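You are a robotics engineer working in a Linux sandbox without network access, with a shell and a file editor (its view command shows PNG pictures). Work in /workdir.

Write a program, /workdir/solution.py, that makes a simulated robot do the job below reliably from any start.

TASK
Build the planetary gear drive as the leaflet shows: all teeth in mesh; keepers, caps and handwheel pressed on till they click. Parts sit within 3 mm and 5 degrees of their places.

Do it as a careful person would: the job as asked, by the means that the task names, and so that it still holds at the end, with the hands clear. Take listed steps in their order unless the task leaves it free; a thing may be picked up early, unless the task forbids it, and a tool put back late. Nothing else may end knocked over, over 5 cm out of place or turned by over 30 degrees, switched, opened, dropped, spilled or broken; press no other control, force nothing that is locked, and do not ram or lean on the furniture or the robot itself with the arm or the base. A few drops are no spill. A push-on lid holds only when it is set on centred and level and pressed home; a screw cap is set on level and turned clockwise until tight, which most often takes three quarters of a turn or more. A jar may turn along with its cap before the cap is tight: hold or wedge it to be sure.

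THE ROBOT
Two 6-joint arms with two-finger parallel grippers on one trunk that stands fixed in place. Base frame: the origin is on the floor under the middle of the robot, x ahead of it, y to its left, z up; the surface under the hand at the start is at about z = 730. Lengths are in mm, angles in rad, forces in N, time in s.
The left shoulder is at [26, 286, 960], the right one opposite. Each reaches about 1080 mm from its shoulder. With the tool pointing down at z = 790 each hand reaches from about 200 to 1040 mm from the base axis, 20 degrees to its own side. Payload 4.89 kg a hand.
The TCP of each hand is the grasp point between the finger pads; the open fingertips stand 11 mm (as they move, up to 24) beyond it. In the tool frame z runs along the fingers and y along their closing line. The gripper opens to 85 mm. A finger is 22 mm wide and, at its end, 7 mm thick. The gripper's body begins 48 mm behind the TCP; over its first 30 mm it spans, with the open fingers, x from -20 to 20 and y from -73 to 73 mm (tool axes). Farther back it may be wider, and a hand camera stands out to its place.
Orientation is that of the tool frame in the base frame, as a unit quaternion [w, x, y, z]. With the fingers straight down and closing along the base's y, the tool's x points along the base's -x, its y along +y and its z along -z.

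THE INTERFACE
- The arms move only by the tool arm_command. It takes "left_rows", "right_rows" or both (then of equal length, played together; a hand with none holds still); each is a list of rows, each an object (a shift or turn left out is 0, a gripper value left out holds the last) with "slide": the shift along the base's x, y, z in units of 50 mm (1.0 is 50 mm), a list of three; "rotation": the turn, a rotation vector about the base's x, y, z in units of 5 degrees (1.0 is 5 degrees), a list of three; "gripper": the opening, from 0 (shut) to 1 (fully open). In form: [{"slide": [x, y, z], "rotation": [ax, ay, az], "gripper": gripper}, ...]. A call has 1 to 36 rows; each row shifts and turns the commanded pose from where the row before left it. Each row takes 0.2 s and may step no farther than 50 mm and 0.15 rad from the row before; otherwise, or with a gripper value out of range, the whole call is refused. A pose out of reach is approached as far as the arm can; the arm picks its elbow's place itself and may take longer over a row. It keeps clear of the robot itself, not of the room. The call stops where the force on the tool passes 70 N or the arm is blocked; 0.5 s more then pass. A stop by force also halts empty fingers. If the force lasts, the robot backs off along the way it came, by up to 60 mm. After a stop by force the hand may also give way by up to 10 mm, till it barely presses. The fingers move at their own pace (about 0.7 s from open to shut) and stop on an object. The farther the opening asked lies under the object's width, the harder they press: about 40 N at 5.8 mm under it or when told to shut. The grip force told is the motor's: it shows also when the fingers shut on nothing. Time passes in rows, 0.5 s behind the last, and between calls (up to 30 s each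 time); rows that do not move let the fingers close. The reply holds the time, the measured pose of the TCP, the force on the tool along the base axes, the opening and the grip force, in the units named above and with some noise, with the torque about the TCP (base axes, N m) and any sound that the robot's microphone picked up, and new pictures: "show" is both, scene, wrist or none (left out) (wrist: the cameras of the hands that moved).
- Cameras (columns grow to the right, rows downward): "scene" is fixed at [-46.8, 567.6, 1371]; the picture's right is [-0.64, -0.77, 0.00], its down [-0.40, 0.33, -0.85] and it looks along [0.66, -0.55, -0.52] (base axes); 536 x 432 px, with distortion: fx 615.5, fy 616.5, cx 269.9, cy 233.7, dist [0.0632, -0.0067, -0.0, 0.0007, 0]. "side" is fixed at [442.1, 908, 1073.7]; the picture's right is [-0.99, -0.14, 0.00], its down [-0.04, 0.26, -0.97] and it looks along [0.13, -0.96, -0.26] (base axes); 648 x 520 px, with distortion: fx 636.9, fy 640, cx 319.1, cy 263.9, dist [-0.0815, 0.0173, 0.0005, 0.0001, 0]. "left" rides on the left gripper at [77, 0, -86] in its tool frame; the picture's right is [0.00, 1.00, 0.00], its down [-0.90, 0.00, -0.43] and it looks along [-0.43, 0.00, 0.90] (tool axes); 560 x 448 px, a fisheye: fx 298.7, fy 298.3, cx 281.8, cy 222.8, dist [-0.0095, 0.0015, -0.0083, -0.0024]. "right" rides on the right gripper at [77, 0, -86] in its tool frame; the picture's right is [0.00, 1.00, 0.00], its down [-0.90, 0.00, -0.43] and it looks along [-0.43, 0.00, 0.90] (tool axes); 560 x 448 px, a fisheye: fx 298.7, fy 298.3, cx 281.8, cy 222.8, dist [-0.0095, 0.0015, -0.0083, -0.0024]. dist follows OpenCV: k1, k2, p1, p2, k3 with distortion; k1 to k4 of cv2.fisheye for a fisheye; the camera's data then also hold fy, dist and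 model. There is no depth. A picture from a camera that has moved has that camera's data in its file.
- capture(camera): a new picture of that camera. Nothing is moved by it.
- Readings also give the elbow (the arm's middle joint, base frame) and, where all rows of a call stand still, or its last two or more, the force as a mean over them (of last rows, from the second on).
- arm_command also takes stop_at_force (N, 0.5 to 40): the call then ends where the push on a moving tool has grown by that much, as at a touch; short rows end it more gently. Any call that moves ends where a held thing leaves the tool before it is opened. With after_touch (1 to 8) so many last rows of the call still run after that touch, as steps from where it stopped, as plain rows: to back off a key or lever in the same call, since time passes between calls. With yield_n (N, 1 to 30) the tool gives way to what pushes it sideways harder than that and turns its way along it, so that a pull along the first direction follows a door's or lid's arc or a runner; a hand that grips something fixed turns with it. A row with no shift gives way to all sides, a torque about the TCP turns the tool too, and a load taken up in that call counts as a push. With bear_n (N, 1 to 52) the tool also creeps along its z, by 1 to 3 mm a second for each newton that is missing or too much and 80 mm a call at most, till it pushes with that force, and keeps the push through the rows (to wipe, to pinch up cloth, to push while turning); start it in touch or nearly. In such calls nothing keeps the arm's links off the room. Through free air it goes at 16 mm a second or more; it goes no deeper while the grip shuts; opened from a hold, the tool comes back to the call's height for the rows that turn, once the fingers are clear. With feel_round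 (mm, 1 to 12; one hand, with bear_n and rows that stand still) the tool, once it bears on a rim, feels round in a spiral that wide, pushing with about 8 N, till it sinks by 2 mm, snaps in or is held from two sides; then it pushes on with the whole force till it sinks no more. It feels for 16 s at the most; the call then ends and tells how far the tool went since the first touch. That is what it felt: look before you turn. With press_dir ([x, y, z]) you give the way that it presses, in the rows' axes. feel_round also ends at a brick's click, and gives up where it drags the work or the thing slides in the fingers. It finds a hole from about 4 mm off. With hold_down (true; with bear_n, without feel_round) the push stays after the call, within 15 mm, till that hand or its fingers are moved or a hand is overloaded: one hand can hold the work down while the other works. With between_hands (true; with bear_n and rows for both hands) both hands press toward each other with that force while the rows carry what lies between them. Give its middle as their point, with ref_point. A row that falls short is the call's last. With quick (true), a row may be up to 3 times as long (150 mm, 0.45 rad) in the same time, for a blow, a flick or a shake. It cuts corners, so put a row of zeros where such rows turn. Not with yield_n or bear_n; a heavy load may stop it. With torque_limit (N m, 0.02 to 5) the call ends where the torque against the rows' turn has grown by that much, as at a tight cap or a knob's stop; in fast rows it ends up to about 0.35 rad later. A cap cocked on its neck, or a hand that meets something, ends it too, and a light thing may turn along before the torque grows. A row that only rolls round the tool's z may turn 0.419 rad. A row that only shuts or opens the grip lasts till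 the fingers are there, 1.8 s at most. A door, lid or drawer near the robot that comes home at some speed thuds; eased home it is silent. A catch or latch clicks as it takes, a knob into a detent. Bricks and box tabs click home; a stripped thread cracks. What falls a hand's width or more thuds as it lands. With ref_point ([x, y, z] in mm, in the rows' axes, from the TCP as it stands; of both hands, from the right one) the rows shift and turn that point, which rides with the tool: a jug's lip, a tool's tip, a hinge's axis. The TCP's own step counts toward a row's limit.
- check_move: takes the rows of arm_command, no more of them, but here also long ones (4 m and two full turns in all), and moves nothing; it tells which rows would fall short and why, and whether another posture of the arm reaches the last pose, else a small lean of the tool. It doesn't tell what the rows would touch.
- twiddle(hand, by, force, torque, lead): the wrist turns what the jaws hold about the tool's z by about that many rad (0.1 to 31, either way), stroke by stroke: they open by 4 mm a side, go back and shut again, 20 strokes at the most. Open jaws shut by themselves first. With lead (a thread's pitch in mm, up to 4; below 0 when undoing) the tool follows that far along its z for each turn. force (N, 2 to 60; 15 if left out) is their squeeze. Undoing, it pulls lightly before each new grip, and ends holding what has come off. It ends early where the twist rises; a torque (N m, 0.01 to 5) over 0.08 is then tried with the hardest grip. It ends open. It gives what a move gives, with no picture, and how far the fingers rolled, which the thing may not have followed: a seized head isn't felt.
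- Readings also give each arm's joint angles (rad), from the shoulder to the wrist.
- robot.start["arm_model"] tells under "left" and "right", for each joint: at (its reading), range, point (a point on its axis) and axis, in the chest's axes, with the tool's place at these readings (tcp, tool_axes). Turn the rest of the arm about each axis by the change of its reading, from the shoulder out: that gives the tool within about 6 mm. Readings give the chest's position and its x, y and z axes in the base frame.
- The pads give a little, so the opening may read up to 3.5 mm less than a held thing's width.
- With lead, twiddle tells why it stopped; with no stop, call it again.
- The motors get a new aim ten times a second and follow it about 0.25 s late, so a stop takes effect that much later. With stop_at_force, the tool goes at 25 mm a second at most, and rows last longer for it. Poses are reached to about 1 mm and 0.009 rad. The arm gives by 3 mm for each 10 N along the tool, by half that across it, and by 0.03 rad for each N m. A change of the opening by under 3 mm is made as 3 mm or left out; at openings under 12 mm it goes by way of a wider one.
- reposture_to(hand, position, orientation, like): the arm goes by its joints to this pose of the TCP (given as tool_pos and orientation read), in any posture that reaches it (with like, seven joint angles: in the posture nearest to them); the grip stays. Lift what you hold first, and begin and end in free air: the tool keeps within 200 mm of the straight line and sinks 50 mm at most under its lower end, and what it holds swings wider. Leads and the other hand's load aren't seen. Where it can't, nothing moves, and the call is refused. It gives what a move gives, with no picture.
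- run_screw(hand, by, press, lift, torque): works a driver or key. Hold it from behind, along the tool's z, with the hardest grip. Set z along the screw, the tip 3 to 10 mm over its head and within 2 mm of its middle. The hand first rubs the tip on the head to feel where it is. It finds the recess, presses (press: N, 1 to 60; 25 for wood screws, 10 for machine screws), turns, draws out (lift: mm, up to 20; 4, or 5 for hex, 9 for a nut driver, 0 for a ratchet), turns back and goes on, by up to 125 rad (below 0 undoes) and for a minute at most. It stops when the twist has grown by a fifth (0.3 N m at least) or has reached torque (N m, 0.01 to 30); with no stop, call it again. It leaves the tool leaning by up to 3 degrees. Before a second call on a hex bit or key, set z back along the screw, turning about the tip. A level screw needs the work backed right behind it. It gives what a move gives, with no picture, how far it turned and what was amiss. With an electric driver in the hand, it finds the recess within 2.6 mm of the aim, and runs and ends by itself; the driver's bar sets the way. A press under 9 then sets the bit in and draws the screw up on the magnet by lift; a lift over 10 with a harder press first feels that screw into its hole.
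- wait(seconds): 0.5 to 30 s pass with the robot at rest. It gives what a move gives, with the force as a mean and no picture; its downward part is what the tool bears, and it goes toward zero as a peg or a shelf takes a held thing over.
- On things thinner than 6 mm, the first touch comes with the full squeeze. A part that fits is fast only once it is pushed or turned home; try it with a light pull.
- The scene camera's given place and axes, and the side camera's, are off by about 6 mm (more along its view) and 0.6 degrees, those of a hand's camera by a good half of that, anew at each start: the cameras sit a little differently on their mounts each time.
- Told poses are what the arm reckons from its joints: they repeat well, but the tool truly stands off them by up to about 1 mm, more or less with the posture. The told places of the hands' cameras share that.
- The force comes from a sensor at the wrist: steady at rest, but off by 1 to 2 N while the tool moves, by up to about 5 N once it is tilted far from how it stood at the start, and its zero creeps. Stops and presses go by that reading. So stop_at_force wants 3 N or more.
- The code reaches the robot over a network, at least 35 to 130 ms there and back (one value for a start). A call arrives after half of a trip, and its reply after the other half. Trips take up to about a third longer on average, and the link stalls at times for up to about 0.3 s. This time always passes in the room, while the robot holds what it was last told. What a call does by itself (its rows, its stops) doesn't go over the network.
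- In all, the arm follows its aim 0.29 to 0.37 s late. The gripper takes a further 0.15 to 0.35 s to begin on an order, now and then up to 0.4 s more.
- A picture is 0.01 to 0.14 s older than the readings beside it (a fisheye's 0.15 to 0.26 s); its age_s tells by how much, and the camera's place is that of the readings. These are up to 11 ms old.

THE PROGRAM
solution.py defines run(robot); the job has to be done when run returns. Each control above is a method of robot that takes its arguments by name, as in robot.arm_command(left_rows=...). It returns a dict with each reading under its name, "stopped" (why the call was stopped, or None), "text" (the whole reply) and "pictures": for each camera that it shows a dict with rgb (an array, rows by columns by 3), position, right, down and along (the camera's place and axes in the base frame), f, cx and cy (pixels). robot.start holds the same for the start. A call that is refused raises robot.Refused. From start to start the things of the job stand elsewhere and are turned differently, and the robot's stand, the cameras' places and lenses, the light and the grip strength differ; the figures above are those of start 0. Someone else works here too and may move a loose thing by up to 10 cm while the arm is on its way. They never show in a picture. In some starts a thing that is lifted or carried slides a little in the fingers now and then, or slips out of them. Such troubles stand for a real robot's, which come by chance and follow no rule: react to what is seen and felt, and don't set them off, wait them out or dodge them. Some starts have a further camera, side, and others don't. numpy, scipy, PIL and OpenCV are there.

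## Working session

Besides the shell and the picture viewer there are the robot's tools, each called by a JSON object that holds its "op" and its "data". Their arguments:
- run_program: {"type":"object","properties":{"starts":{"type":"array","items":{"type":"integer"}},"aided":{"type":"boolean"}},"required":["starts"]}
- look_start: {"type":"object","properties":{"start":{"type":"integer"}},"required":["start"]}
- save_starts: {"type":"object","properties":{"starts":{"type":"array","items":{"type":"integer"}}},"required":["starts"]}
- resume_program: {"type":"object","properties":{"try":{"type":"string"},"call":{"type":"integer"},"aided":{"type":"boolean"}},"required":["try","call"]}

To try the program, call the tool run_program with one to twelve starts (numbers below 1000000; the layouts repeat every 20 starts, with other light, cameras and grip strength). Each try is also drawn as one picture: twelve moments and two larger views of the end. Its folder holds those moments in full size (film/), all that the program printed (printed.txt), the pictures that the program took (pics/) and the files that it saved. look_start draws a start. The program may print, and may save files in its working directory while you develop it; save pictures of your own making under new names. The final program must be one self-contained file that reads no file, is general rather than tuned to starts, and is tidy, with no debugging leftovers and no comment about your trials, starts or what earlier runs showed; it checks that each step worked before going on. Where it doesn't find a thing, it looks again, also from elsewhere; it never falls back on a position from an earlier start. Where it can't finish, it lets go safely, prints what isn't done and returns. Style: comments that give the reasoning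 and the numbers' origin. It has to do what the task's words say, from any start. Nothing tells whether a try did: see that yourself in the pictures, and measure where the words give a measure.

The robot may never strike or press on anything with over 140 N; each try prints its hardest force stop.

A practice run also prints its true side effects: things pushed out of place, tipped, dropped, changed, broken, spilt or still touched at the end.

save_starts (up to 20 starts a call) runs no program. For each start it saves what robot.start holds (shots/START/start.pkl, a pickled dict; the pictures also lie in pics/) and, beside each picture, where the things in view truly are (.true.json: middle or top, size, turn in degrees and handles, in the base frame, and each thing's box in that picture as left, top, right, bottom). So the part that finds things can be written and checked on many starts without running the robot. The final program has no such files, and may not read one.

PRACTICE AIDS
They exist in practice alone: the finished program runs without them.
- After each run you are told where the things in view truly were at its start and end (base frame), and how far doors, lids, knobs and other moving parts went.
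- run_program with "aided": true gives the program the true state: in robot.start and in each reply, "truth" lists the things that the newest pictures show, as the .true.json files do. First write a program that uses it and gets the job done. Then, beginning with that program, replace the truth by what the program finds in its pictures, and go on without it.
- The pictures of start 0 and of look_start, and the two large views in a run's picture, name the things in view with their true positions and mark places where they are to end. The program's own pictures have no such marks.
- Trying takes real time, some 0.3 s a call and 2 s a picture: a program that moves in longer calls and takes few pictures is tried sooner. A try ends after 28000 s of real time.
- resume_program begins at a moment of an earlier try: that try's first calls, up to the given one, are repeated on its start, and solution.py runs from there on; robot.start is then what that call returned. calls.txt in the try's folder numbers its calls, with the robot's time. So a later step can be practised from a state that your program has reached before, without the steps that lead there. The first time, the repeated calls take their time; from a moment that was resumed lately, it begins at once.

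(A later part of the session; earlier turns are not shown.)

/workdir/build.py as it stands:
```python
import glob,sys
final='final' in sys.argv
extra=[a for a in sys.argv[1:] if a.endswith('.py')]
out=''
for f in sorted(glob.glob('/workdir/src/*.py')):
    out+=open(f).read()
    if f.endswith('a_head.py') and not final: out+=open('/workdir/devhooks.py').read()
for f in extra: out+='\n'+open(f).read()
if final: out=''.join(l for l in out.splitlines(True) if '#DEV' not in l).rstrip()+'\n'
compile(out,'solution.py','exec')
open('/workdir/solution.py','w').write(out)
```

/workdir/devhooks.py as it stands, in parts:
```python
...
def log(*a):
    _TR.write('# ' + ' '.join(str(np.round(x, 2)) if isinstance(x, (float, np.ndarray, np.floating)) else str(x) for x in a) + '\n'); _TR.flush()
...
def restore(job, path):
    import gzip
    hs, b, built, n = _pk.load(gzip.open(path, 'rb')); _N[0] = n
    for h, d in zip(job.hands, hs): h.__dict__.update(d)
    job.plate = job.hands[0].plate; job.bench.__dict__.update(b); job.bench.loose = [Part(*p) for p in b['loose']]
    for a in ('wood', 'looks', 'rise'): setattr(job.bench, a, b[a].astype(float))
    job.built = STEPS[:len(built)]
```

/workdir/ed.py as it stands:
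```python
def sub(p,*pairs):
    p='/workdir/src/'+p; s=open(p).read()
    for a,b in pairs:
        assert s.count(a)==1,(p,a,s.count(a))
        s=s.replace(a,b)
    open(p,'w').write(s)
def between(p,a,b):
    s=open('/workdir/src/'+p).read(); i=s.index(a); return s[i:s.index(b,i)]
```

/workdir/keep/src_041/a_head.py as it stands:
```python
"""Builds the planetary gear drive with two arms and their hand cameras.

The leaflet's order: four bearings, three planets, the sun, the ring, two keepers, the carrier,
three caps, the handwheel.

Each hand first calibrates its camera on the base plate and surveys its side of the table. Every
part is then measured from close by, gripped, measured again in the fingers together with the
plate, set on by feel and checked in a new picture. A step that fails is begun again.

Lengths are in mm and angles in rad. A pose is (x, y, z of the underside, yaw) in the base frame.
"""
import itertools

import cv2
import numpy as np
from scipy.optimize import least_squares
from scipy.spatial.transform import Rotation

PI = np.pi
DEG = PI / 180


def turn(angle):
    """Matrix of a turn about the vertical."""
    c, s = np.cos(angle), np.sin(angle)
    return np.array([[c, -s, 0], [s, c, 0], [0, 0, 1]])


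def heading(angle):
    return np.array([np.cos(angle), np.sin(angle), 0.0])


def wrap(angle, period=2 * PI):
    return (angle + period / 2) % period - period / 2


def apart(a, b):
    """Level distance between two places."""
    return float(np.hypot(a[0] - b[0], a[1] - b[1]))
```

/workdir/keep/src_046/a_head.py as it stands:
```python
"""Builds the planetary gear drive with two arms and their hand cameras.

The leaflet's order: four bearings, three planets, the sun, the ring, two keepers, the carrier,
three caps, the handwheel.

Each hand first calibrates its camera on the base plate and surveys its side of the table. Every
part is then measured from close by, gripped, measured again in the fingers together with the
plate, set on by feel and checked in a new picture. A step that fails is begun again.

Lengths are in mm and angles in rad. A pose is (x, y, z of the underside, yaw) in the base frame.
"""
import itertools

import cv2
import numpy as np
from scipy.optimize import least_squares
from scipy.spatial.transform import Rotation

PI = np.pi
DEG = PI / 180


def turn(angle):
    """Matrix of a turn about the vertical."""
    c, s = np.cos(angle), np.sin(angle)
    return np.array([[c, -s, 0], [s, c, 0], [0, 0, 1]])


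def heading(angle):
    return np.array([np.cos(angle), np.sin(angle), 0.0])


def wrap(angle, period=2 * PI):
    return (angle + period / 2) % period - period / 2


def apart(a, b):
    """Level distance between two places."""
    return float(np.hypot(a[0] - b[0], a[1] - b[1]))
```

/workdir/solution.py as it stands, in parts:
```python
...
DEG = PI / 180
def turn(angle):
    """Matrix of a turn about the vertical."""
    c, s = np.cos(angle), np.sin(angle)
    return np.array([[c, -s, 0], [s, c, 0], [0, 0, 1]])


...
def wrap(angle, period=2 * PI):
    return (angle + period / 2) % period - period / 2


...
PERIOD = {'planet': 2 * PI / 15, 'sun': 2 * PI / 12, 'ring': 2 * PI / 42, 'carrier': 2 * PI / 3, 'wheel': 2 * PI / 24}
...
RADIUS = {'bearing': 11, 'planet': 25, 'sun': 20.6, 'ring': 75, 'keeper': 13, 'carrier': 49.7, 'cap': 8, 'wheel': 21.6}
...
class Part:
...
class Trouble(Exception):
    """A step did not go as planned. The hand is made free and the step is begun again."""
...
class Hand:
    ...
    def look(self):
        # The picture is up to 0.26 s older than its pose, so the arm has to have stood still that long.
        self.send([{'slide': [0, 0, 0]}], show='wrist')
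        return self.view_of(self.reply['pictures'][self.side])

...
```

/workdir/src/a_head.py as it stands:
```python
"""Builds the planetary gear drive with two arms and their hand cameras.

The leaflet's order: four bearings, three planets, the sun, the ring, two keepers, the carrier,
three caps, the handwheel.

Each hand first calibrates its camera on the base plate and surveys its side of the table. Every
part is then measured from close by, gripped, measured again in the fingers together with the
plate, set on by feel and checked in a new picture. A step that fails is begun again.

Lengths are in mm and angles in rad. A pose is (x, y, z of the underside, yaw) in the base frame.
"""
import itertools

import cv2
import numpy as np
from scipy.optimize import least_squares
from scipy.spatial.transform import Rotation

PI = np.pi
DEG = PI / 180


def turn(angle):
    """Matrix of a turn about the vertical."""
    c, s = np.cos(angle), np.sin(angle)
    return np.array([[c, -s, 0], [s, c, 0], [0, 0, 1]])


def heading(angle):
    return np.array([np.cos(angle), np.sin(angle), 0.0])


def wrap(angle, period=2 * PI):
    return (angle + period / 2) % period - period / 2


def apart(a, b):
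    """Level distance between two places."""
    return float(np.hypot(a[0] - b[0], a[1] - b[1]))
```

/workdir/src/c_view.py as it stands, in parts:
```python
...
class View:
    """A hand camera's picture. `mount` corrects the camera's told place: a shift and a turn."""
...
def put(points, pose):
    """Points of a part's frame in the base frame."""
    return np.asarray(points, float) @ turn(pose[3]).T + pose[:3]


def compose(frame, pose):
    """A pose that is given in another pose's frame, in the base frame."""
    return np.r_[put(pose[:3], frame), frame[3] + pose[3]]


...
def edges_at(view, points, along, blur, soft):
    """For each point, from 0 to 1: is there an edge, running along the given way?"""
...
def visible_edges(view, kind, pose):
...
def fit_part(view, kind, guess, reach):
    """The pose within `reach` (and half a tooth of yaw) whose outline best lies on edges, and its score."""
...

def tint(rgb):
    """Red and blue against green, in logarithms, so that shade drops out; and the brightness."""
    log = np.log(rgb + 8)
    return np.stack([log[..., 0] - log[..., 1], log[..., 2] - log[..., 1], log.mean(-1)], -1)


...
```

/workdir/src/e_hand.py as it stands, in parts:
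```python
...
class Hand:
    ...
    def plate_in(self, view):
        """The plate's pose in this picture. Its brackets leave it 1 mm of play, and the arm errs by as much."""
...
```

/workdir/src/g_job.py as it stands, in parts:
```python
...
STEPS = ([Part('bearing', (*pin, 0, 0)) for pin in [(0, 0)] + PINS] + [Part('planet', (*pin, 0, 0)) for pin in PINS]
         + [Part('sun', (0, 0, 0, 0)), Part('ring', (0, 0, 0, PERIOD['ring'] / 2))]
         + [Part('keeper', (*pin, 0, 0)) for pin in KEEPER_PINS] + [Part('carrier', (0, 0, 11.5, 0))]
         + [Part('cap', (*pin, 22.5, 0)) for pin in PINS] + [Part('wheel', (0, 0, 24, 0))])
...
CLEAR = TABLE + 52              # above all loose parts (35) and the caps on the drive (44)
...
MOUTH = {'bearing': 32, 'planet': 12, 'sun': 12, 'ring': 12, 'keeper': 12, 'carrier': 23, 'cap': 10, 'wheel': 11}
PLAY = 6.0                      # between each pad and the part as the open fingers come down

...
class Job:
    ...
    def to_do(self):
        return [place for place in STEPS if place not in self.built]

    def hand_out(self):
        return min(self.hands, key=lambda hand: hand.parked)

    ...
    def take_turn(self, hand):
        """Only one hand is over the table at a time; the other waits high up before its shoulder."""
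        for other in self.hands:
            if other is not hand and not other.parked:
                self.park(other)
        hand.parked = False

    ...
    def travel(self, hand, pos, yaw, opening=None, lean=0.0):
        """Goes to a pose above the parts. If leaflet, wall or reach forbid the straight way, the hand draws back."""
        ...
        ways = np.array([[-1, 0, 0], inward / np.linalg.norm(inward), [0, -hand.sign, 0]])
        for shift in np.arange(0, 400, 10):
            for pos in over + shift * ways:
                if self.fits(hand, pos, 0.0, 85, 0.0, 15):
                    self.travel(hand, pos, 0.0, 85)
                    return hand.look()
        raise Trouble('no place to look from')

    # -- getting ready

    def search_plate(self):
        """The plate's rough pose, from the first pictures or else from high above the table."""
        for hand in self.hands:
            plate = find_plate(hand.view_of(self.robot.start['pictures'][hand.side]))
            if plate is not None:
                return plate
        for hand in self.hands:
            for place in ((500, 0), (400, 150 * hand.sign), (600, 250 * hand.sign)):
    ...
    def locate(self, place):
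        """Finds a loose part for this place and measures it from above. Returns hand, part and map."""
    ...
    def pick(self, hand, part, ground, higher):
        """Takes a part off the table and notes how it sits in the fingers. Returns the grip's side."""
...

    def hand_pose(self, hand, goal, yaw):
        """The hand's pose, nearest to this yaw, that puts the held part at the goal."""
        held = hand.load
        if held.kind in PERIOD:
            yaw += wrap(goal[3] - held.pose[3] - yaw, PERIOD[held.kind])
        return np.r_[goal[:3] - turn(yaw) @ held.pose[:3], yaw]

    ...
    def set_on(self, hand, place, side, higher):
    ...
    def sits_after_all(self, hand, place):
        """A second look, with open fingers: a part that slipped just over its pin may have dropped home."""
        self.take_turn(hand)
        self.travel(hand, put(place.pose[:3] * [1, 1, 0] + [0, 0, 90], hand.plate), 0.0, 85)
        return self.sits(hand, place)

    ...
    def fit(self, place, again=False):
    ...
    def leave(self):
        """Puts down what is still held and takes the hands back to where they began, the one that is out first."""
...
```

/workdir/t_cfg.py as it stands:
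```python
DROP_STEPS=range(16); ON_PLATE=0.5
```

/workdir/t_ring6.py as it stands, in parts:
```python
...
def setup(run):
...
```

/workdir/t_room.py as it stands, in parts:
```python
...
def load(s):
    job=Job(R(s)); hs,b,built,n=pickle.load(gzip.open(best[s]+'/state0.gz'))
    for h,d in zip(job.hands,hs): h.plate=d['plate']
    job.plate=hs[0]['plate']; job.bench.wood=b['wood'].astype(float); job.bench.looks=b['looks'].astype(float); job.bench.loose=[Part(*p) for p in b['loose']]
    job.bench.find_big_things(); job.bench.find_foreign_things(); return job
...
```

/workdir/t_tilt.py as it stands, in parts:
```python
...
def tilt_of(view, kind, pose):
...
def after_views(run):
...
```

```bash
cd /workdir && cat > t_tilt2.py <<'E'
from t_tilt import *
def story(run):
    fs,H=setup(run)
    for i in range(len(fs)*40//100,len(fs)):
        f=fs[i]; h=H['left' if 'left' in f else 'right']
        v=View(pic(f),21,h.mount)
        if 55<apart(v.hand,h.plate)<80 and abs(v.hand[2]-(CLEAR+8+24))<2.5:
            goal=compose(h.plate_in(v),STEPS[8].pose)
            seen,e=fit_part(v,'ring',goal,4)
            if e<0.25: continue
            t,c,s=tilt_of(v,'ring',seen)
            # the picture after the sun, five earlier
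            g=fs[i-5]; hh=H['left' if 'left' in g else 'right']; w=View(pic(g),22,hh.mount); p=hh.plate_in(w)
            ph=[]
            for st in STEPS[4:8]:
                gl=compose(p,st.pose); a,b=fit_part(w,st.kind,gl,2); ph.append('%5.1f(%.2f)'%(np.degrees(a[3]-gl[3]),b))
            way=np.degrees(np.arctan2(*(v.hand[:2]-h.plate[:2])[::-1]))
            print(run,os.path.basename(f),'grip at %4.0f off %.1f yaw %4.1f tilt %.1f'%(way,apart(seen,goal),np.degrees(seen[3]-goal[3]),t),' '.join(ph),'<<<<' if t>2 else '',flush=True)
            return
for run in sys.argv[1:]:
    try: story(run)
    except Exception as e: pass
E
R=$(for r in $(ls runs); do n=$(ls runs/$r/pics 2>/dev/null | wc -l); [ $n -gt 200 ] && echo $r; done); echo $R | wc -w
(timeout 570 python3 t_tilt2.py $(echo "$R" | awk 'NR%2==0' | tac) > /tmp/r1.txt 2>&1 &  timeout 570 python3 t_tilt2.py $(echo "$R" | awk 'NR%2==1' | tac) > /tmp/r2.txt 2>&1; wait); sort /tmp/r1.txt /tmp/r2.txt
```

```text
118
011_start2 261_left.png grip at   68 off 1.3 yaw  0.5 tilt 0.3   0.1(0.51)   0.5(0.60)   0.6(0.60)   0.7(0.42) 
011_start3 295_left.png grip at   63 off 0.0 yaw -0.3 tilt 0.4   0.0(0.00)   0.4(0.33)  -1.0(0.53)   1.7(0.48) 
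011_start4 260_left.png grip at   63 off 0.6 yaw -0.1 tilt 0.2  -2.1(0.49)   1.1(0.62)   0.9(0.61)   0.1(0.45) 
011_start6 262_left.png grip at   63 off 0.8 yaw  0.2 tilt 0.3  -1.6(0.52)   0.5(0.70)  -1.1(0.65)   0.9(0.50) 
012_start11 259_left.png grip at   64 off 0.4 yaw -0.2 tilt 0.3  -0.9(0.49)  -0.3(0.63)  -0.7(0.61)   1.6(0.42) 
012_start3 271_left.png grip at  -63 off 0.9 yaw -0.3 tilt 0.0  -0.7(0.49)   0.3(0.62)  -1.0(0.62)   1.9(0.41) 
012_start5 270_left.png grip at  -63 off 1.5 yaw  0.5 tilt 0.3  -1.6(0.43)   0.2(0.53)  -0.4(0.57)   1.9(0.39) 
012_start6 251_left.png grip at   63 off 0.8 yaw  0.4 tilt 0.1  -1.3(0.52)  -0.5(0.69)  -0.8(0.68)   2.8(0.50) 
012_start7 270_left.png grip at  -65 off 0.1 yaw  0.1 tilt 0.0   0.3(0.47)   0.3(0.59)   0.3(0.62)   1.7(0.46) 
012_start9 251_left.png grip at   65 off 0.8 yaw  0.1 tilt 0.2  -0.4(0.50)   0.1(0.62)   0.7(0.65)   1.2(0.43) 
013_start11 251_left.png grip at   64 off 0.7 yaw  0.3 tilt 0.3  -1.3(0.50)  -0.4(0.62)  -0.2(0.63)   2.2(0.42) 
013_start12 245_left.png grip at   66 off 0.8 yaw  0.1 tilt 0.2   0.2(0.45)   0.5(0.57)  -0.6(0.59)   0.2(0.41) 
013_start13 245_left.png grip at   64 off 0.2 yaw  0.0 tilt 0.4  -0.8(0.46)   0.3(0.57)  -0.1(0.63)   1.0(0.43) 
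013_start14 252_left.png grip at   64 off 0.9 yaw  0.1 tilt 0.2  -1.4(0.48)  -0.6(0.56)  -0.4(0.59)   0.9(0.39) 
013_start16 250_left.png grip at  -64 off 0.6 yaw  0.2 tilt 0.1  -0.8(0.44)   0.8(0.53)  -0.1(0.57)   0.5(0.36) 
013_start17 290_left.png grip at  -64 off 0.3 yaw  0.2 tilt 0.1   0.6(0.53)   0.5(0.64)  -0.6(0.65)   1.5(0.46) 
014_start18 321_left.png grip at   64 off 0.7 yaw  0.0 tilt 0.3  -0.8(0.48)   1.2(0.60)  -0.2(0.62)   0.3(0.45) 
014_start19 260_left.png grip at   62 off 1.0 yaw  0.3 tilt 0.3   0.3(0.50)   0.0(0.62)  -0.2(0.64)   1.1(0.44) 
014_start20 256_left.png grip at   63 off 1.0 yaw  0.1 tilt 0.2  -1.0(0.50)   0.9(0.58)   0.4(0.62)   1.3(0.42) 
014_start21 264_left.png grip at  -64 off 1.4 yaw  0.1 tilt 0.1   0.3(0.52)   0.0(0.62)   0.6(0.66)   1.6(0.46) 
014_start22 255_left.png grip at   63 off 0.7 yaw  0.4 tilt 0.5  -0.6(0.46)   1.0(0.58)  -3.0(0.60)   0.8(0.42) 
014_start23 253_left.png grip at   62 off 1.3 yaw -0.1 tilt 0.6  -1.6(0.50)   0.1(0.58)   0.2(0.62)   2.4(0.43) 
014_start24 253_left.png grip at   64 off 0.7 yaw  0.4 tilt 0.5  -0.3(0.49)  -0.6(0.60)  -3.7(0.58)   2.1(0.46) 
014_start26 260_left.png grip at   65 off 0.9 yaw  0.3 tilt 0.3  -1.5(0.51)   0.0(0.68)  -1.2(0.64)   2.3(0.49) 
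014_start27 247_left.png grip at   63 off 0.9 yaw -0.1 tilt 0.7   0.3(0.50)   0.8(0.62)   0.4(0.63)   0.6(0.48) 
014_start28 283_left.png grip at   64 off 0.3 yaw  0.2 tilt 0.2   0.4(0.50)   0.9(0.63)   0.0(0.66)   2.0(0.47) 
014_start30 250_left.png grip at   63 off 0.7 yaw -0.3 tilt 0.2  -0.1(0.48)   0.6(0.67)   0.3(0.62)   0.6(0.47) 
014_start35 251_left.png grip at   63 off 0.8 yaw -0.1 tilt 0.5  -0.8(0.49)   0.1(0.66)  -0.6(0.62)   1.8(0.47) 
021_start1 840_left.png grip at   63 off 0.3 yaw  0.1 tilt 0.3  -0.4(0.77)  -0.4(0.82)   1.2(0.65)   0.7(0.66) 
022_start1 695_right.png grip at   -1 off 1.4 yaw -1.8 tilt 0.4   0.0(0.00)   0.0(0.00)   0.0(0.00)   0.0(0.00) 
022_start6 841_right.png grip at  -91 off 1.0 yaw -0.2 tilt 0.4  10.3(0.25)  -0.5(0.56)  -1.1(0.59)   2.3(0.36) 
024_start10 279_left.png grip at  -64 off 0.2 yaw  0.1 tilt 0.5  -0.5(0.52)   0.8(0.67)  -0.1(0.63)   1.5(0.48) 
025_start6 310_left.png grip at   62 off 1.1 yaw  0.3 tilt 0.3  -0.7(0.53)   0.4(0.69)  -0.9(0.69)   3.2(0.50) 
026_start40 253_left.png grip at   64 off 0.2 yaw  0.1 tilt 0.4  -1.1(0.50)  -0.4(0.63)   0.8(0.62)   1.5(0.45) 
026_start41 303_left.png grip at  -63 off 1.0 yaw -0.0 tilt 0.6   0.5(0.65)   0.0(0.00)   1.2(0.44)   0.5(0.61) 
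026_start42 252_left.png grip at   65 off 0.3 yaw  0.1 tilt 0.2  -2.2(0.47)  -0.3(0.61)  -0.6(0.57)   2.3(0.44) 
026_start43 273_left.png grip at   63 off 0.4 yaw  0.1 tilt 0.2   0.1(0.48)   0.8(0.61)  -0.5(0.64)   2.7(0.42) 
026_start44 250_left.png grip at  -63 off 0.9 yaw  0.3 tilt 0.1  -1.0(0.50)   1.2(0.62)   0.7(0.63)  -0.1(0.49) 
026_start45 256_left.png grip at  -64 off 1.4 yaw  0.3 tilt 0.1   0.8(0.47)   0.0(0.58)  -0.5(0.61)   0.7(0.42) 
026_start46 264_left.png grip at   65 off 0.1 yaw  0.2 tilt 0.3  -0.7(0.50)  -0.8(0.65)   0.3(0.60)   1.9(0.48) 
026_start47 277_left.png grip at  -64 off 1.2 yaw  0.0 tilt 0.4   0.8(0.55)  -0.5(0.66)  -2.1(0.66)   2.2(0.51) 
026_start48 245_left.png grip at   63 off 0.6 yaw  0.2 tilt 0.1   0.6(0.49)   1.1(0.60)   0.3(0.61)   1.0(0.43) 
026_start49 267_left.png grip at   65 off 0.2 yaw -0.2 tilt 0.6   0.3(0.45)  -0.7(0.55)  -0.1(0.57)   1.4(0.43) 
027_start50 274_left.png grip at  -64 off 0.3 yaw -0.2 tilt 0.2  -0.5(0.49)   0.6(0.65)  -0.5(0.61)   0.5(0.49) 
027_start51 265_left.png grip at   64 off 0.2 yaw  0.1 tilt 0.2   0.5(0.47)   0.1(0.61)   0.7(0.64)   1.1(0.43) 
027_start52 308_left.png grip at   63 off 0.5 yaw  0.2 tilt 0.5   1.1(0.52)  -1.5(0.66)  -2.3(0.68)   3.5(0.51) 
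027_start53 275_left.png grip at   63 off 1.1 yaw  0.1 tilt 0.5  -0.2(0.43)  -0.2(0.58)  -2.7(0.56)   1.3(0.42) 
027_start54 265_left.png grip at   62 off 0.8 yaw -0.1 tilt 0.2  -0.2(0.44)   0.6(0.57)  -0.5(0.59)   0.3(0.39) 
027_start55 249_left.png grip at  -63 off 0.5 yaw  0.4 tilt 0.1  -0.8(0.51)  -0.1(0.69)  -1.2(0.61)   1.5(0.47) 
027_start56 251_left.png grip at   64 off 0.2 yaw -0.1 tilt 0.1  -0.8(0.47)   0.4(0.54)  -0.9(0.60)   2.4(0.38) 
027_start57 249_left.png grip at   63 off 0.4 yaw -0.2 tilt 0.4  -0.1(0.52)  -1.0(0.64)   0.9(0.67)   0.6(0.44) 
027_start58 244_left.png grip at   63 off 0.6 yaw -0.0 tilt 0.3  -0.7(0.48)  -0.4(0.61)  -0.8(0.62)   1.0(0.46) 
027_start59 250_left.png grip at   63 off 0.4 yaw -0.1 tilt 0.4  -0.6(0.51)  -0.1(0.63)  -0.7(0.63)   2.3(0.47) 
028_start1200 301_left.png grip at   63 off 1.0 yaw  0.1 tilt 0.1  -0.8(0.51)  -1.0(0.65)  -0.5(0.66)   1.8(0.49) 
028_start1349 252_left.png grip at  -63 off 0.8 yaw  0.2 tilt 0.3  -3.7(0.46)  -0.2(0.58)  -2.7(0.59)   3.2(0.44) 
028_start23401 317_left.png grip at  -64 off 0.2 yaw -0.1 tilt 0.1   0.4(0.43)   0.6(0.60)  -0.8(0.57)   0.5(0.45) 
028_start24570 281_left.png grip at   63 off 0.9 yaw  0.0 tilt 0.3   1.4(0.61)   0.6(0.66)   0.2(0.52)  -0.1(0.57) 
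028_start345602 271_left.png grip at   62 off 1.3 yaw -0.2 tilt 0.2  -1.0(0.48)   0.9(0.59)   0.2(0.64)   1.2(0.43) 
028_start357791 246_left.png grip at   64 off 0.5 yaw  0.2 tilt 0.4  -1.1(0.47)  -0.1(0.59)  -0.1(0.61)   0.9(0.45) 
028_start4563 271_left.png grip at   63 off 0.3 yaw -0.3 tilt 0.3  -1.5(0.48)   0.2(0.63)  -0.2(0.63)   1.6(0.46) 
028_start56784 254_left.png grip at   63 off 0.7 yaw -0.2 tilt 0.3  -1.4(0.49)  -0.6(0.59)  -1.4(0.62)   1.8(0.45) 
028_start678905 250_left.png grip at  -64 off 0.5 yaw  0.3 tilt 0.2  -1.5(0.46)   0.8(0.57)  -0.3(0.63)   0.6(0.40) 
028_start7886 254_left.png grip at   63 off 1.1 yaw  0.2 tilt 0.4  -1.1(0.52)   0.4(0.66)  -1.2(0.66)   1.6(0.54) 
028_start89007 246_left.png grip at   63 off 0.1 yaw  0.0 tilt 0.7  -1.0(0.50)   0.4(0.64)  -0.9(0.63)   2.5(0.47) 
028_start900128 250_left.png grip at   63 off 0.3 yaw -0.2 tilt 0.4  -0.7(0.52)   0.2(0.61)  -0.1(0.62)   2.5(0.44) 
029_start100 687_left.png grip at   63 off 0.9 yaw  0.4 tilt 0.2   0.0(0.69)  -2.0(0.75)  -0.4(0.63)   1.0(0.62) 
029_start108 621_left.png grip at   64 off 0.5 yaw -0.2 tilt 0.1  -4.6(0.59)   0.2(0.69)  -1.2(0.62)   4.3(0.57) 
029_start115 624_left.png grip at  -64 off 0.6 yaw -0.1 tilt 0.1  -0.4(0.72)   0.5(0.77)  -0.1(0.63)   1.3(0.62) 
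032_start110 648_right.png grip at  -64 off 0.5 yaw  0.1 tilt 0.1   0.0(0.00)   0.0(0.00)   0.0(0.00)   0.0(0.00) 
032_start117 622_left.png grip at   64 off 0.7 yaw  0.2 tilt 0.4  -1.1(0.65)  -0.2(0.75)   0.0(0.61)   3.4(0.60) 
032_start118 577_left.png grip at   63 off 1.2 yaw  0.1 tilt 0.4  -0.2(0.71)   0.2(0.74)  -1.0(0.62)   0.7(0.62) 
037_start121 640_left.png grip at   63 off 0.2 yaw -0.1 tilt 0.4  -0.4(0.67)  -1.6(0.76)  -0.5(0.61)   1.8(0.62) 
037_start124 568_left.png grip at   63 off 1.2 yaw  0.5 tilt 0.4  -0.2(0.71)   0.4(0.73)   0.6(0.61)  -1.4(0.64) 
037_start127 615_left.png grip at  -64 off 0.3 yaw  0.0 tilt 0.5  -0.2(0.68)  -0.4(0.69)   0.9(0.56)   0.8(0.60) 
037_start133 640_left.png grip at  -63 off 1.8 yaw -0.3 tilt 0.3   1.0(0.64)   1.8(0.77)  -1.1(0.65)   1.2(0.59) 
041_start60 249_left.png grip at  -63 off 0.8 yaw  0.3 tilt 0.1  -0.4(0.54)   0.0(0.66)   0.2(0.68)   1.0(0.42) 
041_start61 247_left.png grip at  -63 off 0.9 yaw -0.1 tilt 0.2  -0.9(0.48)  -0.8(0.64)   0.0(0.63)   1.3(0.48) 
041_start62 247_left.png grip at   63 off 1.0 yaw  0.4 tilt 0.5  -1.7(0.46)   0.4(0.59)  -0.1(0.59)   2.5(0.44) 
041_start63 248_left.png grip at   63 off 0.7 yaw  0.0 tilt 0.6  -0.4(0.48)  -0.1(0.61)   0.1(0.64)   2.7(0.46) 
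041_start64 273_left.png grip at   63 off 0.4 yaw -0.1 tilt 0.5   0.9(0.52)   0.1(0.64)  -0.1(0.64)  -0.5(0.47) 
041_start65 272_left.png grip at  -63 off 0.7 yaw  0.3 tilt 0.3  -0.9(0.46)   0.1(0.56)  -0.1(0.60)   0.1(0.40) 
041_start66 309_left.png grip at   63 off 0.5 yaw  0.1 tilt 0.3  -1.2(0.51)   0.7(0.67)  -0.8(0.63)   1.8(0.45) 
041_start67 320_left.png grip at  -63 off 0.7 yaw  0.2 tilt 0.5   0.1(0.74)   0.6(0.79)   0.5(0.62)   0.6(0.63) 
041_start68 246_left.png grip at   63 off 0.2 yaw  0.1 tilt 0.2  -0.6(0.49)   0.4(0.58)   0.3(0.62)   2.0(0.43) 
041_start69 273_left.png grip at   63 off 0.4 yaw -0.1 tilt 0.1  -1.3(0.51)   0.8(0.62)   0.5(0.65)   2.0(0.43) 
042_start70 253_left.png grip at  -64 off 0.2 yaw  0.1 tilt 0.1  -1.0(0.50)   0.6(0.68)  -0.3(0.62)   0.4(0.50) 
042_start71 275_left.png grip at   64 off 1.4 yaw  0.2 tilt 5.1  -0.7(0.60)   0.0(0.00)   0.0(0.00)   0.0(0.00) <<<<
042_start72 294_left.png grip at  -63 off 0.6 yaw  0.3 tilt 0.3  -0.9(0.53)   0.5(0.64)   0.1(0.63)   1.9(0.48) 
042_start73 363_left.png grip at   63 off 1.1 yaw  0.2 tilt 0.6  -1.0(0.73)   0.4(0.72)   0.7(0.56)   1.2(0.63) 
042_start74 249_left.png grip at   63 off 0.6 yaw  0.0 tilt 0.5  -0.4(0.44)   0.0(0.59)   0.1(0.57)   1.4(0.42) 
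042_start75 271_left.png grip at   63 off 0.8 yaw  0.0 tilt 0.3   1.0(0.54)  -0.4(0.68)  -0.6(0.66)   0.7(0.55) 
042_start76 250_left.png grip at   63 off 1.0 yaw  0.2 tilt 0.4  -1.4(0.44)  -0.2(0.54)   0.9(0.60)   1.6(0.39) 
042_start77 253_left.png grip at  -63 off 0.6 yaw  0.2 tilt 0.1   0.4(0.46)  -0.1(0.54)   0.5(0.59)   1.0(0.40) 
042_start78 275_left.png grip at   63 off 0.5 yaw  0.0 tilt 0.3  -0.6(0.45)  -0.1(0.61)  -0.3(0.60)   0.2(0.41) 
042_start79 269_left.png grip at   64 off 0.2 yaw  0.1 tilt 0.2  -0.6(0.47)  -0.5(0.56)  -0.5(0.59)   1.5(0.41) 
045_start73 268_left.png grip at   64 off 1.1 yaw  0.6 tilt 0.4   0.2(0.48)   0.9(0.64)   0.0(0.65)   1.8(0.48) 
045_start88 334_left.png grip at   63 off 0.2 yaw  0.1 tilt 0.4  -0.1(0.49)   0.9(0.56)   0.4(0.58)   2.0(0.37) 
045_start90 254_left.png grip at  -64 off 0.4 yaw  0.3 tilt 0.4  -0.8(0.49)  -0.3(0.65)  -1.6(0.60)   2.0(0.48) 
046_start140 280_left.png grip at   64 off 0.8 yaw  0.2 tilt 0.6  -1.1(0.49)   0.9(0.59)   0.2(0.61)   1.9(0.49) 
046_start141 250_left.png grip at  -63 off 0.8 yaw  0.3 tilt 0.1  -0.3(0.48)  -0.2(0.63)   0.3(0.63)   0.0(0.46) 
046_start142 394_left.png grip at   63 off 1.3 yaw -4.5 tilt 5.3  -0.7(0.44)   0.9(0.57)  -2.9(0.57)   1.4(0.40) <<<<
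046_start143 258_left.png grip at  -64 off 0.8 yaw  0.3 tilt 0.1  -0.6(0.48)  -0.5(0.58)  -1.5(0.60)   0.8(0.40) 
046_start144 252_left.png grip at  -63 off 0.9 yaw  0.3 tilt 0.1   0.6(0.51)   0.8(0.64)  -0.8(0.66)   1.5(0.45) 
046_start145 281_left.png grip at  -63 off 0.7 yaw  0.2 tilt 0.3  -1.6(0.46)   0.6(0.59)  -0.4(0.65)   2.6(0.41) 
046_start146 254_left.png grip at   64 off 0.2 yaw -0.2 tilt 0.1  -0.3(0.47)   0.2(0.63)  -0.9(0.58)   0.8(0.42) 
046_start147 251_left.png grip at   64 off 0.6 yaw -0.1 tilt 0.5  -1.1(0.52)   1.3(0.67)  -0.2(0.65)   0.7(0.53) 
046_start148 288_left.png grip at  -64 off 0.7 yaw  0.3 tilt 0.3   0.1(0.62)   0.5(0.64)  -0.1(0.55)   1.1(0.61) 
046_start149 276_left.png grip at   64 off 1.0 yaw  0.4 tilt 0.2  -0.5(0.51)   0.3(0.65)   0.5(0.64)   1.6(0.44) 
```

```bash
cd /workdir && cat runs/042_start71/printed.txt; python3 - <<'E'
from PIL import Image, ImageDraw
import glob,os
fs=[f for f in sorted(glob.glob('/workdir/runs/042_start71/pics/*.png')) if 238<=int(os.path.basename(f)[:3])<=320][:20]
W,H=380,304
im=Image.new('RGB',(W*5,H*4))
for i,f in enumerate(fs):
    t=Image.open(f).resize((W,H)); ImageDraw.Draw(t).text((4,4),f.split('/')[-1],fill=(255,255,0))
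    im.paste(t,((i%5)*W,(i//5)*H))
im.save('/workdir/v/a.png')
E
sed -n 470,560p src/g_job.py; sed -n 585,660p src/g_job.py
```

```text
Step 9: the left arm: stopped in row 1 (left hand): the held thing left the tool; the commanded pose is now the measured one.
The drive is built.
        if held.kind in PERIOD:
            yaw += wrap(goal[3] - held.pose[3] - yaw, PERIOD[held.kind])
        return np.r_[goal[:3] - turn(yaw) @ held.pose[:3], yaw]

    def check_hold(self, hand, view):
        """One picture can't tell a slide downward from one sideways, so a part that slid is taken anew."""
        kind = hand.load.kind
        expected = compose(view.hand, hand.load.pose)
        close_score = fit_part(view, kind, expected, 0)[1]
        wide, wide_score = fit_part(view, kind, expected, 6)
        shifted = apart(wide, expected) > 1.2 or abs(wrap(wide[3] - expected[3], PERIOD.get(kind, PI))) > 2 * DEG
        log('held', relative(view.hand, wide) - hand.load.pose, wide_score, close_score, hand.width())  #DEV
        # In shade over the dark plate, a part's edges can be less than half as clear as on the table.
        slid = close_score < 0.3 * hand.load.quality or (shifted and wide_score > close_score + 0.04)
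        # If it seems to slide time after time, the picture is at fault, and feel has to do.
        self.slides += slid
        if abs(hand.width() - GRIP[kind][0]) > 2.5 or (slid and self.slides < 3):
            raise Trouble('the %s slid in the fingers' % kind)

    def lower(self, hand, seat):
        """Lowers the held part with a light push, and a firmer one after a catch on a chamfer. Returns the gap left."""
        gap = np.inf
        for force in (8, 14, 14, 14):
            hand.sink(seat - 10, force)
            before, gap = gap, hand.reading()[0][2] - seat
            log('seat gap', gap, hand.force())  #DEV
            if gap < 1.5 or before - gap < 0.7 or hand.clicked:
                break
        return gap

    def set_on(self, hand, place, side, higher):
        kind = place.kind
        goal = compose(hand.plate, place.pose)
        yaw = self.best_grip(hand, Part(kind, goal), self.drive(hand.plate), 3, (side,))[1][3]
        pose = self.hand_pose(hand, goal, yaw)
        self.travel(hand, np.r_[pose[:2], hand.pos[2]], pose[3])
        TAG[0] = 'held'  #DEV
        view = hand.look()
        self.check_hold(hand, view)
        pose = self.hand_pose(hand, compose(hand.plate_in(view), place.pose), yaw)
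        hand.go(pose[:3] + [0, 0, MOUTH[kind] + 3], yaw=pose[3], step=10)
        log('aim', pose, 'reading-aim', hand.reading()[0] - pose[:3], 'plate change', hand.plate_in(view) - hand.plate)  #DEV
        slack = 3.5 if kind in SNAPS else 2.5 + higher      # a snap fit stands up to 2.5 mm high before the press
        gap = self.lower(hand, pose[2])
        if gap > slack and not hand.clicked:
            TAG[0] = 'stuck'  #DEV
            hand.look()  #DEV
            hand.bear([{'slide': [0, 0, 0]}] * 5, 12, feel_round=2.5)
            gap = self.lower(hand, pose[2])
        log('seated', kind, hand.reading()[0] - pose[:3])  #DEV
        if gap > slack and not hand.clicked:
            raise Trouble('the %s stuck %.0f mm above its seat' % (kind, gap))
        hand.taken_from, self.last_seen = None, goal        # from here on it stays, whatever happens
        if kind in SNAPS and not hand.clicked:
            hand.sink(pose[2] - 20, 20)             # a weak grip holds about this much
            log('pressed', kind, hand.reading()[0] - pose[:3], hand.clicked)  #DEV
        self.let_go(hand, 3)

    def let_go(self, hand, play):
        hand.grip(min(hand.width() + 2 * play, 85))
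        hand.load = None
        hand.go(hand.at_height(CLEAR + 8 + tip_reach(hand.width())), step=25)

    def press(self, hand, place):
        """Presses a snap fit home with the shut fingertips."""
        top = put(place.pose[:3] + [0, 0, HEIGHT[place.kind] + tip_reach(0)], hand.plate)
        above = np.r_[top[:2], CLEAR + 8 + tip_reach(0)]
        self.travel(hand, above, hand.yaw, 0)
        hand.sink(top[2] - 20, 38)                  # push fits take up to 30 N
        log('fingertips', hand.reading()[0] - top, hand.clicked)  #DEV
        hand.go(above, step=25)
        if not hand.clicked:
            raise Trouble('the %s did not click' % place.kind)

    def sits(self, hand, place):
        """Whether a slanted picture shows the part at its place. One that stands high would seem shifted in it."""
        view = hand.look()
        goal = compose(hand.plate_in(view), place.pose)
        seen, edges = fit_part(view, place.kind, goal, 4)
        colour = Ground(view, hand.plate).colour_at(Part(place.kind, seen))
        log('after', place.kind, relative(goal, seen), edges, colour)  #DEV
        # The planets' teeth have to stand right for the sun and the ring; those show their mesh by going down.
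        askew = place.kind == 'planet' and abs(wrap(seen[3] - goal[3], PERIOD['planet'])) > 4 * DEG
        return (apart(seen, goal) < 2.5 and not askew and edges > 0.7 * LEAST_EDGES[place.kind]
                and (colour > 0.3 or place.kind in GREY))

    def sits_after_all(self, hand, place):
        """A second look, with open fingers: a part that slipped just over its pin may have dropped home."""
        self.take_turn(hand)
        self.travel(hand, put(place.pose[:3] * [1, 1, 0] + [0, 0, 90], hand.plate), 0.0, 85)
        return self.sits(hand, place)
    def see_to_base(self, place):
        """A part that was lifted off askew may have taken along the one under it. That one is then fitted again."""
        for base in self.built:
            if base.kind == SLIDES_ONTO.get(place.kind) and apart(base.pose, place.pose) < 1:
                if not self.sits_after_all(self.hand_out(), base):
                    print('Step %d: the %s under the %s is gone.' % (STEPS.index(place) + 1, base.kind, place.kind))
                    self.built.remove(base)
                    self.fit(base, again=True)
                return

    def attempt(self, place, again):
        """One step of the leaflet. After a trouble it first finds out what became of the part."""
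        hand = self.hand_out()
        if again:
            self.make_free(hand)
        if not (again and self.sits_after_all(hand, place)):
            if again:
                self.recover(place.kind)
                self.see_to_base(place)
            hand, part, ground = self.locate(place)
            # Between the planets the fingers have no room. A bearing held by its top drops the last 5 mm of the pin.
            higher = 4.5 if place is STEPS[0] and self.built else 0.0
            self.set_on(hand, place, self.pick(hand, part, ground, higher), higher)
            TAG[0] = 'after'  #DEV
            if not self.sits(hand, place) and not hand.clicked:
                raise Trouble('the %s is not seen at its place' % place.kind)
        if place.kind in SNAPS and not hand.clicked:
            self.press(hand, place)

    def fit(self, place, again=False):
        self.last_seen, self.slides, self.failed = self.plate, 0, []
        for hand in self.hands:
            hand.clicked = False
        for count in range(10):
            try:
                self.attempt(place, again or count > 0)
                self.built.append(place)
                return
            except Trouble as trouble:
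                print('Step %d: %s.' % (STEPS.index(place) + 1, str(trouble)[:150]))
                log('TROUBLE', trouble)  #DEV
                TAG[0] = 'trouble'  #DEV
                [h.look() for h in self.hands if not h.parked]  #DEV
        raise GiveUp('the %s could not be fitted' % place.kind)

    def build(self):
        self.plate = self.search_plate()
        for hand in self.hands:
            self.prepare(hand)
            self.survey(hand)
        self.bench.find_big_things()
        self.bench.find_foreign_things()
        log('loose', len(self.bench.loose), [(p.kind, p.pose[:2].round().tolist()) for p in self.bench.loose])  #DEV
        self.assemble()

    def assemble(self):
        for place in self.to_do():
            checkpoint(self, len(self.built))  #DEV
            self.fit(place)

    def leave(self):
        """Puts down what is still held and takes the hands back to where they began, the one that is out first."""
        try:
            for hand in sorted(self.hands, key=lambda hand: hand.parked):
                self.make_free(hand)
                self.travel(hand, hand.home, 0.0)
        except (Trouble, GiveUp) as trouble:
            print('While leaving: %s.' % trouble)


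def run(robot):
    job = Job(robot)
    try:
        job.build()
    except (Trouble, GiveUp) as reason:
        print('Stopped: %s. Not fitted: %s.' % (reason, ', '.join(place.kind for place in job.to_do())))
```

View /workdir/v/a.png

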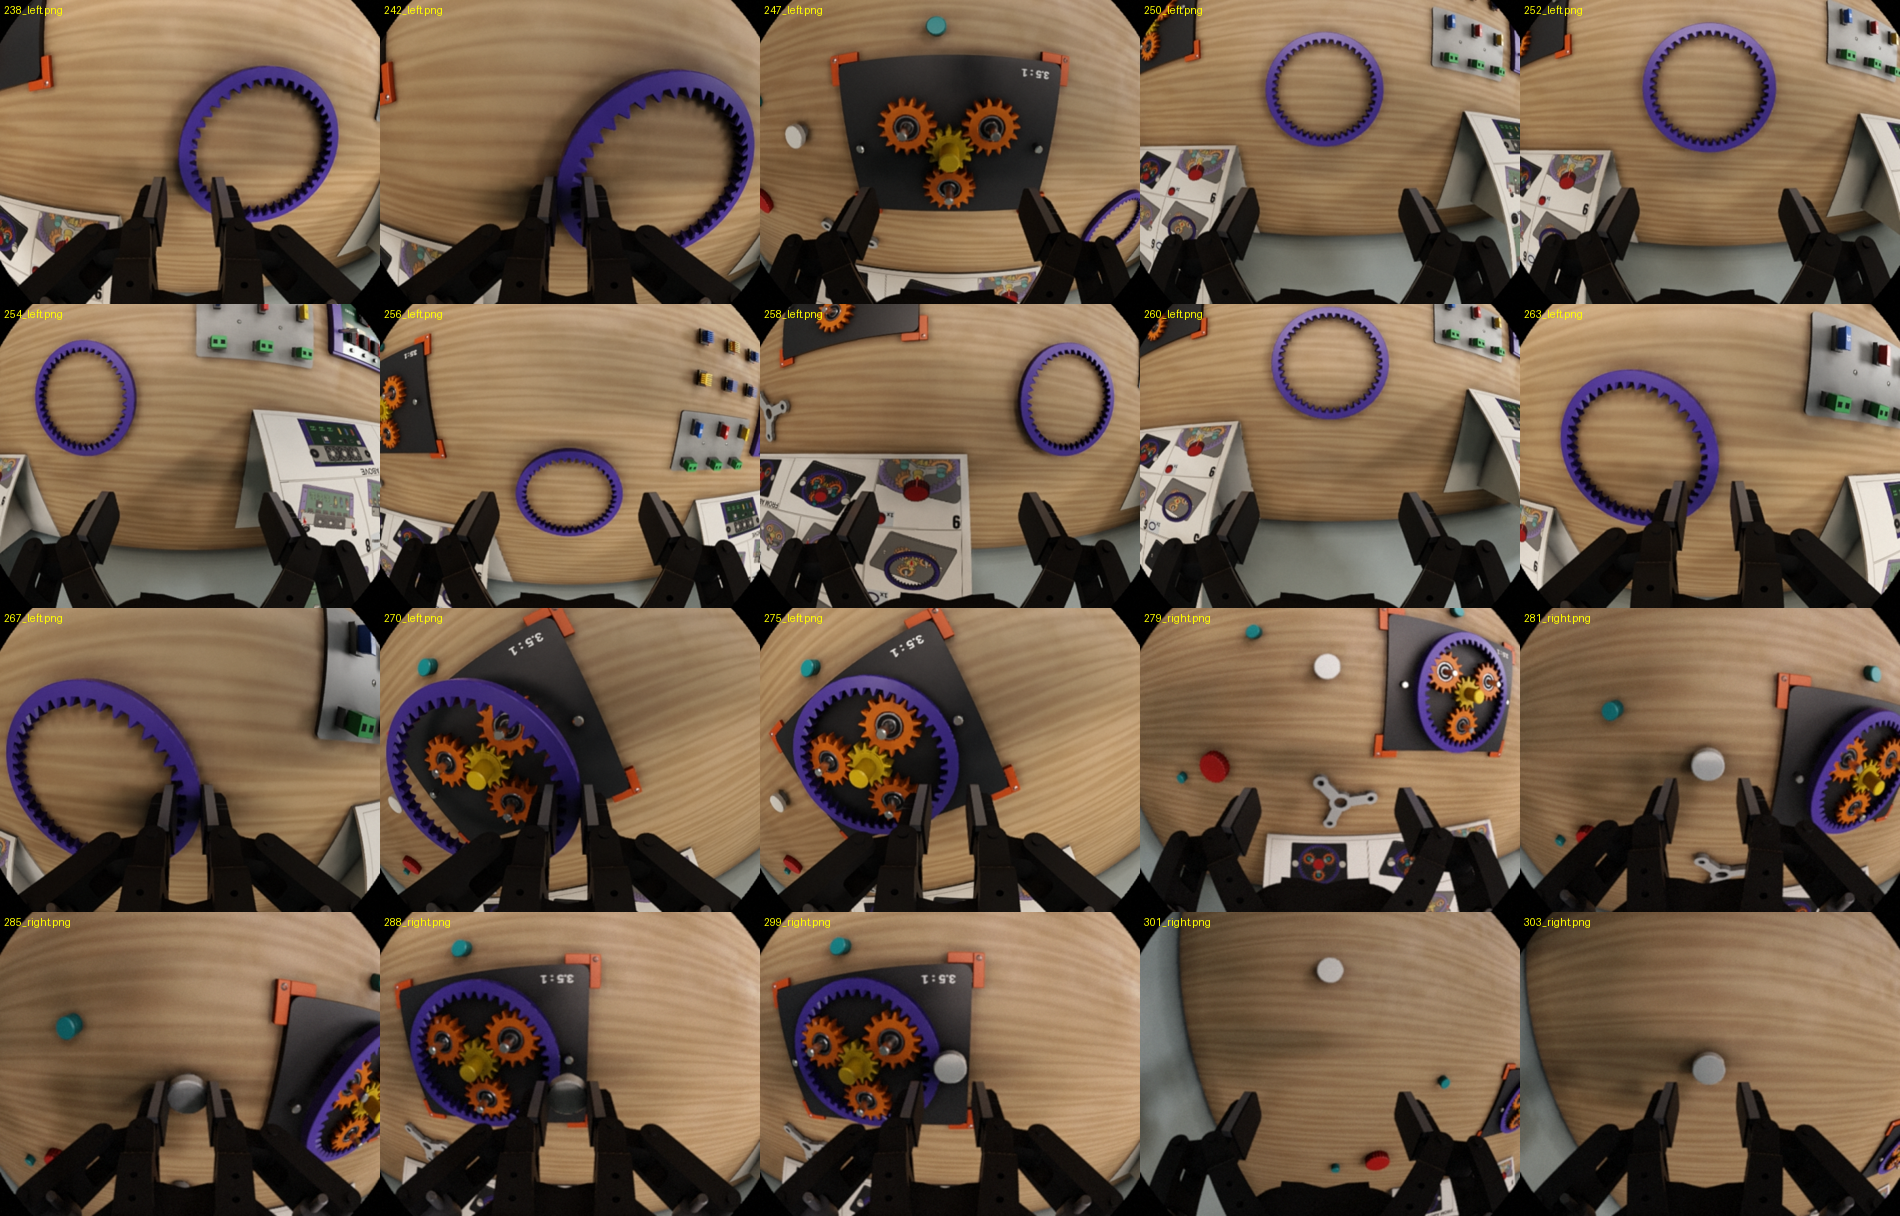

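```bash
cd /workdir && python3 - <<'E'
from ed import *
sub('c_view.py',('''def tint(rgb):''','''def fit_tilt(view, kind, pose):
    """How far a part near this pose is tilted, by a random search in all six freedoms that narrows down."""
    edges = visible_edges(view, kind, pose)
    along = np.c_[-edges[:, 4], edges[:, 3], np.zeros(len(edges))]
    rng = np.random.default_rng(0)
    changes = np.zeros((60, 6))         # a shift, and a turn that is measured at the rim
    for number, step in zip(np.geomspace(40, 3, 20).astype(int), np.geomspace(3, 0.1, 20)):
        shake = rng.normal(0, step, (len(changes), 20, 6))
        shake[:, 0] = 0
        changes = (changes[:, None] + shake).reshape(-1, 6)
        axes = (turn(pose[3]) @ Rotation.from_rotvec(changes[:, 3:] / RADIUS[kind]).as_matrix()).transpose(0, 2, 1)
        points = edges[:, :3] @ axes + pose[:3] + changes[:, None, :3]
        changes = changes[np.argsort(-edges_at(view, points, along @ axes, 1.0, 8).mean(1))[:number]]
    log('tilt', np.degrees(np.hypot(*changes[0, 3:5]) / RADIUS[kind]), changes[0])  #DEV
    return np.hypot(*changes[0, 3:5]) / RADIUS[kind]


def tint(rgb):'''))
sub('g_job.py',
('''PLAY = 6.0 ''','''CAUGHT = 2.5 * DEG              # half the tilt of a ring with one side on a planet (12 mm over 138)
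PLAY = 6.0 '''),
('''    def hand_pose(self, hand, goal, yaw):''','''    def turned_to_mesh(self, place):
        """The sun's or the ring's place, turned to suit the planets, which may have spun on their bearings."""
        hand = self.hand_out()
        self.over(hand, place)
        TAG[0] = 'mesh'  #DEV
        view = hand.look()
        plate = hand.plate_in(view)
        goals = [compose(plate, part.pose) for part in self.built if part.kind == 'planet']
        teeth = np.array([fit_part(view, 'planet', goal, 2)[0][3] - goal[3] for goal in goals]) / PERIOD['planet']
        # The planet that fits worst decides. The ring turns with the planets, the sun against them.
        share = min(np.arange(-0.5, 0.5, 0.01), key=lambda share: np.abs(wrap(teeth - share, 1)).max())
        log('teeth', teeth, share)  #DEV
        sense = 1 if place.kind == 'ring' else -1
        return Part(place.kind, place.pose + [0, 0, 0, sense * share * PERIOD[place.kind]])

    def hand_pose(self, hand, goal, yaw):'''),
('''        hand.taken_from, self.last_seen = None, goal ''','''        # The pads let the ring tip, so the hand can come all the way down while the far side stays up.
        if kind == 'ring' and fit_tilt(hand.look(), kind, goal) > CAUGHT:
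            raise Trouble('the ring caught on a planet')
        hand.taken_from, self.last_seen = None, goal '''),
('''        # The planets' teeth have to stand right for the sun and the ring; those show their mesh by going down.
        askew = place.kind == 'planet' and abs(wrap(seen[3] - goal[3], PERIOD['planet'])) > 4 * DEG
''','''        # The planets' teeth have to stand alike for the sun and the ring; those show their mesh by going down.
        askew = (place.kind == 'planet' and abs(wrap(seen[3] - goal[3], PERIOD['planet'])) > 4 * DEG
                 or place.kind == 'ring' and fit_tilt(view, 'ring', seen) > CAUGHT)
'''),
('''    def sits_after_all(self, hand, place):
        """A second look, with open fingers: a part that slipped just over its pin may have dropped home."""
        self.take_turn(hand)
        self.travel(hand, put(place.pose[:3] * [1, 1, 0] + [0, 0, 90], hand.plate), 0.0, 85)
''','''    def sits_after_all(self, hand, place):
        """A second look: a part that slipped just over its pin may have dropped home."""
        self.over(hand, place)
'''),
('''    # -- getting ready
''','''    def over(self, hand, place):
        """Goes above a place on the plate, where the camera sees the whole drive past the open fingers."""
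        self.take_turn(hand)
        self.travel(hand, put(place.pose[:3] * [1, 1, 0] + [0, 0, 90], hand.plate), 0.0, 85)

    # -- getting ready
'''),
('''            hand, part, ground = self.locate(place)
            # Between''','''            aim = self.turned_to_mesh(place) if place.kind in ('sun', 'ring') else place
            hand, part, ground = self.locate(place)
            # Between'''),
('''self.set_on(hand, place, self.pick(''','''self.set_on(hand, aim, self.pick('''),
)
E
grep -n "STEP [789] " runs/045_start*/trace.txt; grep -n "^def find_plate" -B3 solution.py | head; python3 - <<'E'
import sys; sys.path.insert(0,'/workdir')
from t_tilt import *
for run in ('046_start142','042_start71','046_start140'):
    f,v,goal,seen,e=after_views(run)[0]
    print(run,np.degrees(fit_tilt(v,'ring',seen)),np.degrees(fit_tilt(v,'ring',goal)))
E
```

```text
runs/045_start73/trace.txt:346:# STEP 7 after call 194
runs/045_start73/trace.txt:379:# STEP 8 after call 211
runs/045_start73/trace.txt:410:# STEP 9 after call 227
runs/045_start88/trace.txt:451:# STEP 7 after call 258
runs/045_start88/trace.txt:482:# STEP 8 after call 274
runs/045_start88/trace.txt:513:# STEP 9 after call 290
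runs/045_start90/trace.txt:313:# STEP 7 after call 177
runs/045_start90/trace.txt:352:# STEP 8 after call 198
runs/045_start90/trace.txt:384:# STEP 9 after call 215
328-    return ((view.project(put(model, plate)) - seen) * normal).sum(1)
329-
330-
331:def find_plate(view):
046_start142 5.267054332316622 5.167097894680591
042_start71 5.007649541185557 5.003736383369185
046_start140 0.36406048945993363 0.38834509694733915
```

```bash
cd /workdir && cat > t_catch.py <<'E'
_check = Job.check_hold
def _spoil(self, hand, view):
    _check(self, hand, view)
    if hand.load.kind == 'ring' and ERRORS:
        swing, spin = ERRORS.pop(0)
        hand.load.pose = compose(np.array([0, 0, 0, swing * DEG]), hand.load.pose) + [0, 0, 0, spin * DEG]
        log('SPOILED', swing, spin)
Job.check_hold = _spoil
def run(robot):
    job = Job(robot); restore(job, RESUME)
    try:
        for place in job.to_do()[:N_STEPS]:
            job.fit(place)
    except (Trouble, GiveUp) as trouble:
        print('Not done:', trouble)
    job.sits_after_all(job.hand_out(), STEPS[8])
    job.leave()
E
echo "RESUME='/workdir/runs/045_start90/state8.gz'; N_STEPS=1; ERRORS=[(1.5,0),(-1.5,0),(0,4),(2,2)]" > t_cfg.py; python3 build.py t_catch.py t_cfg.py
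```

```text
(no output)
```

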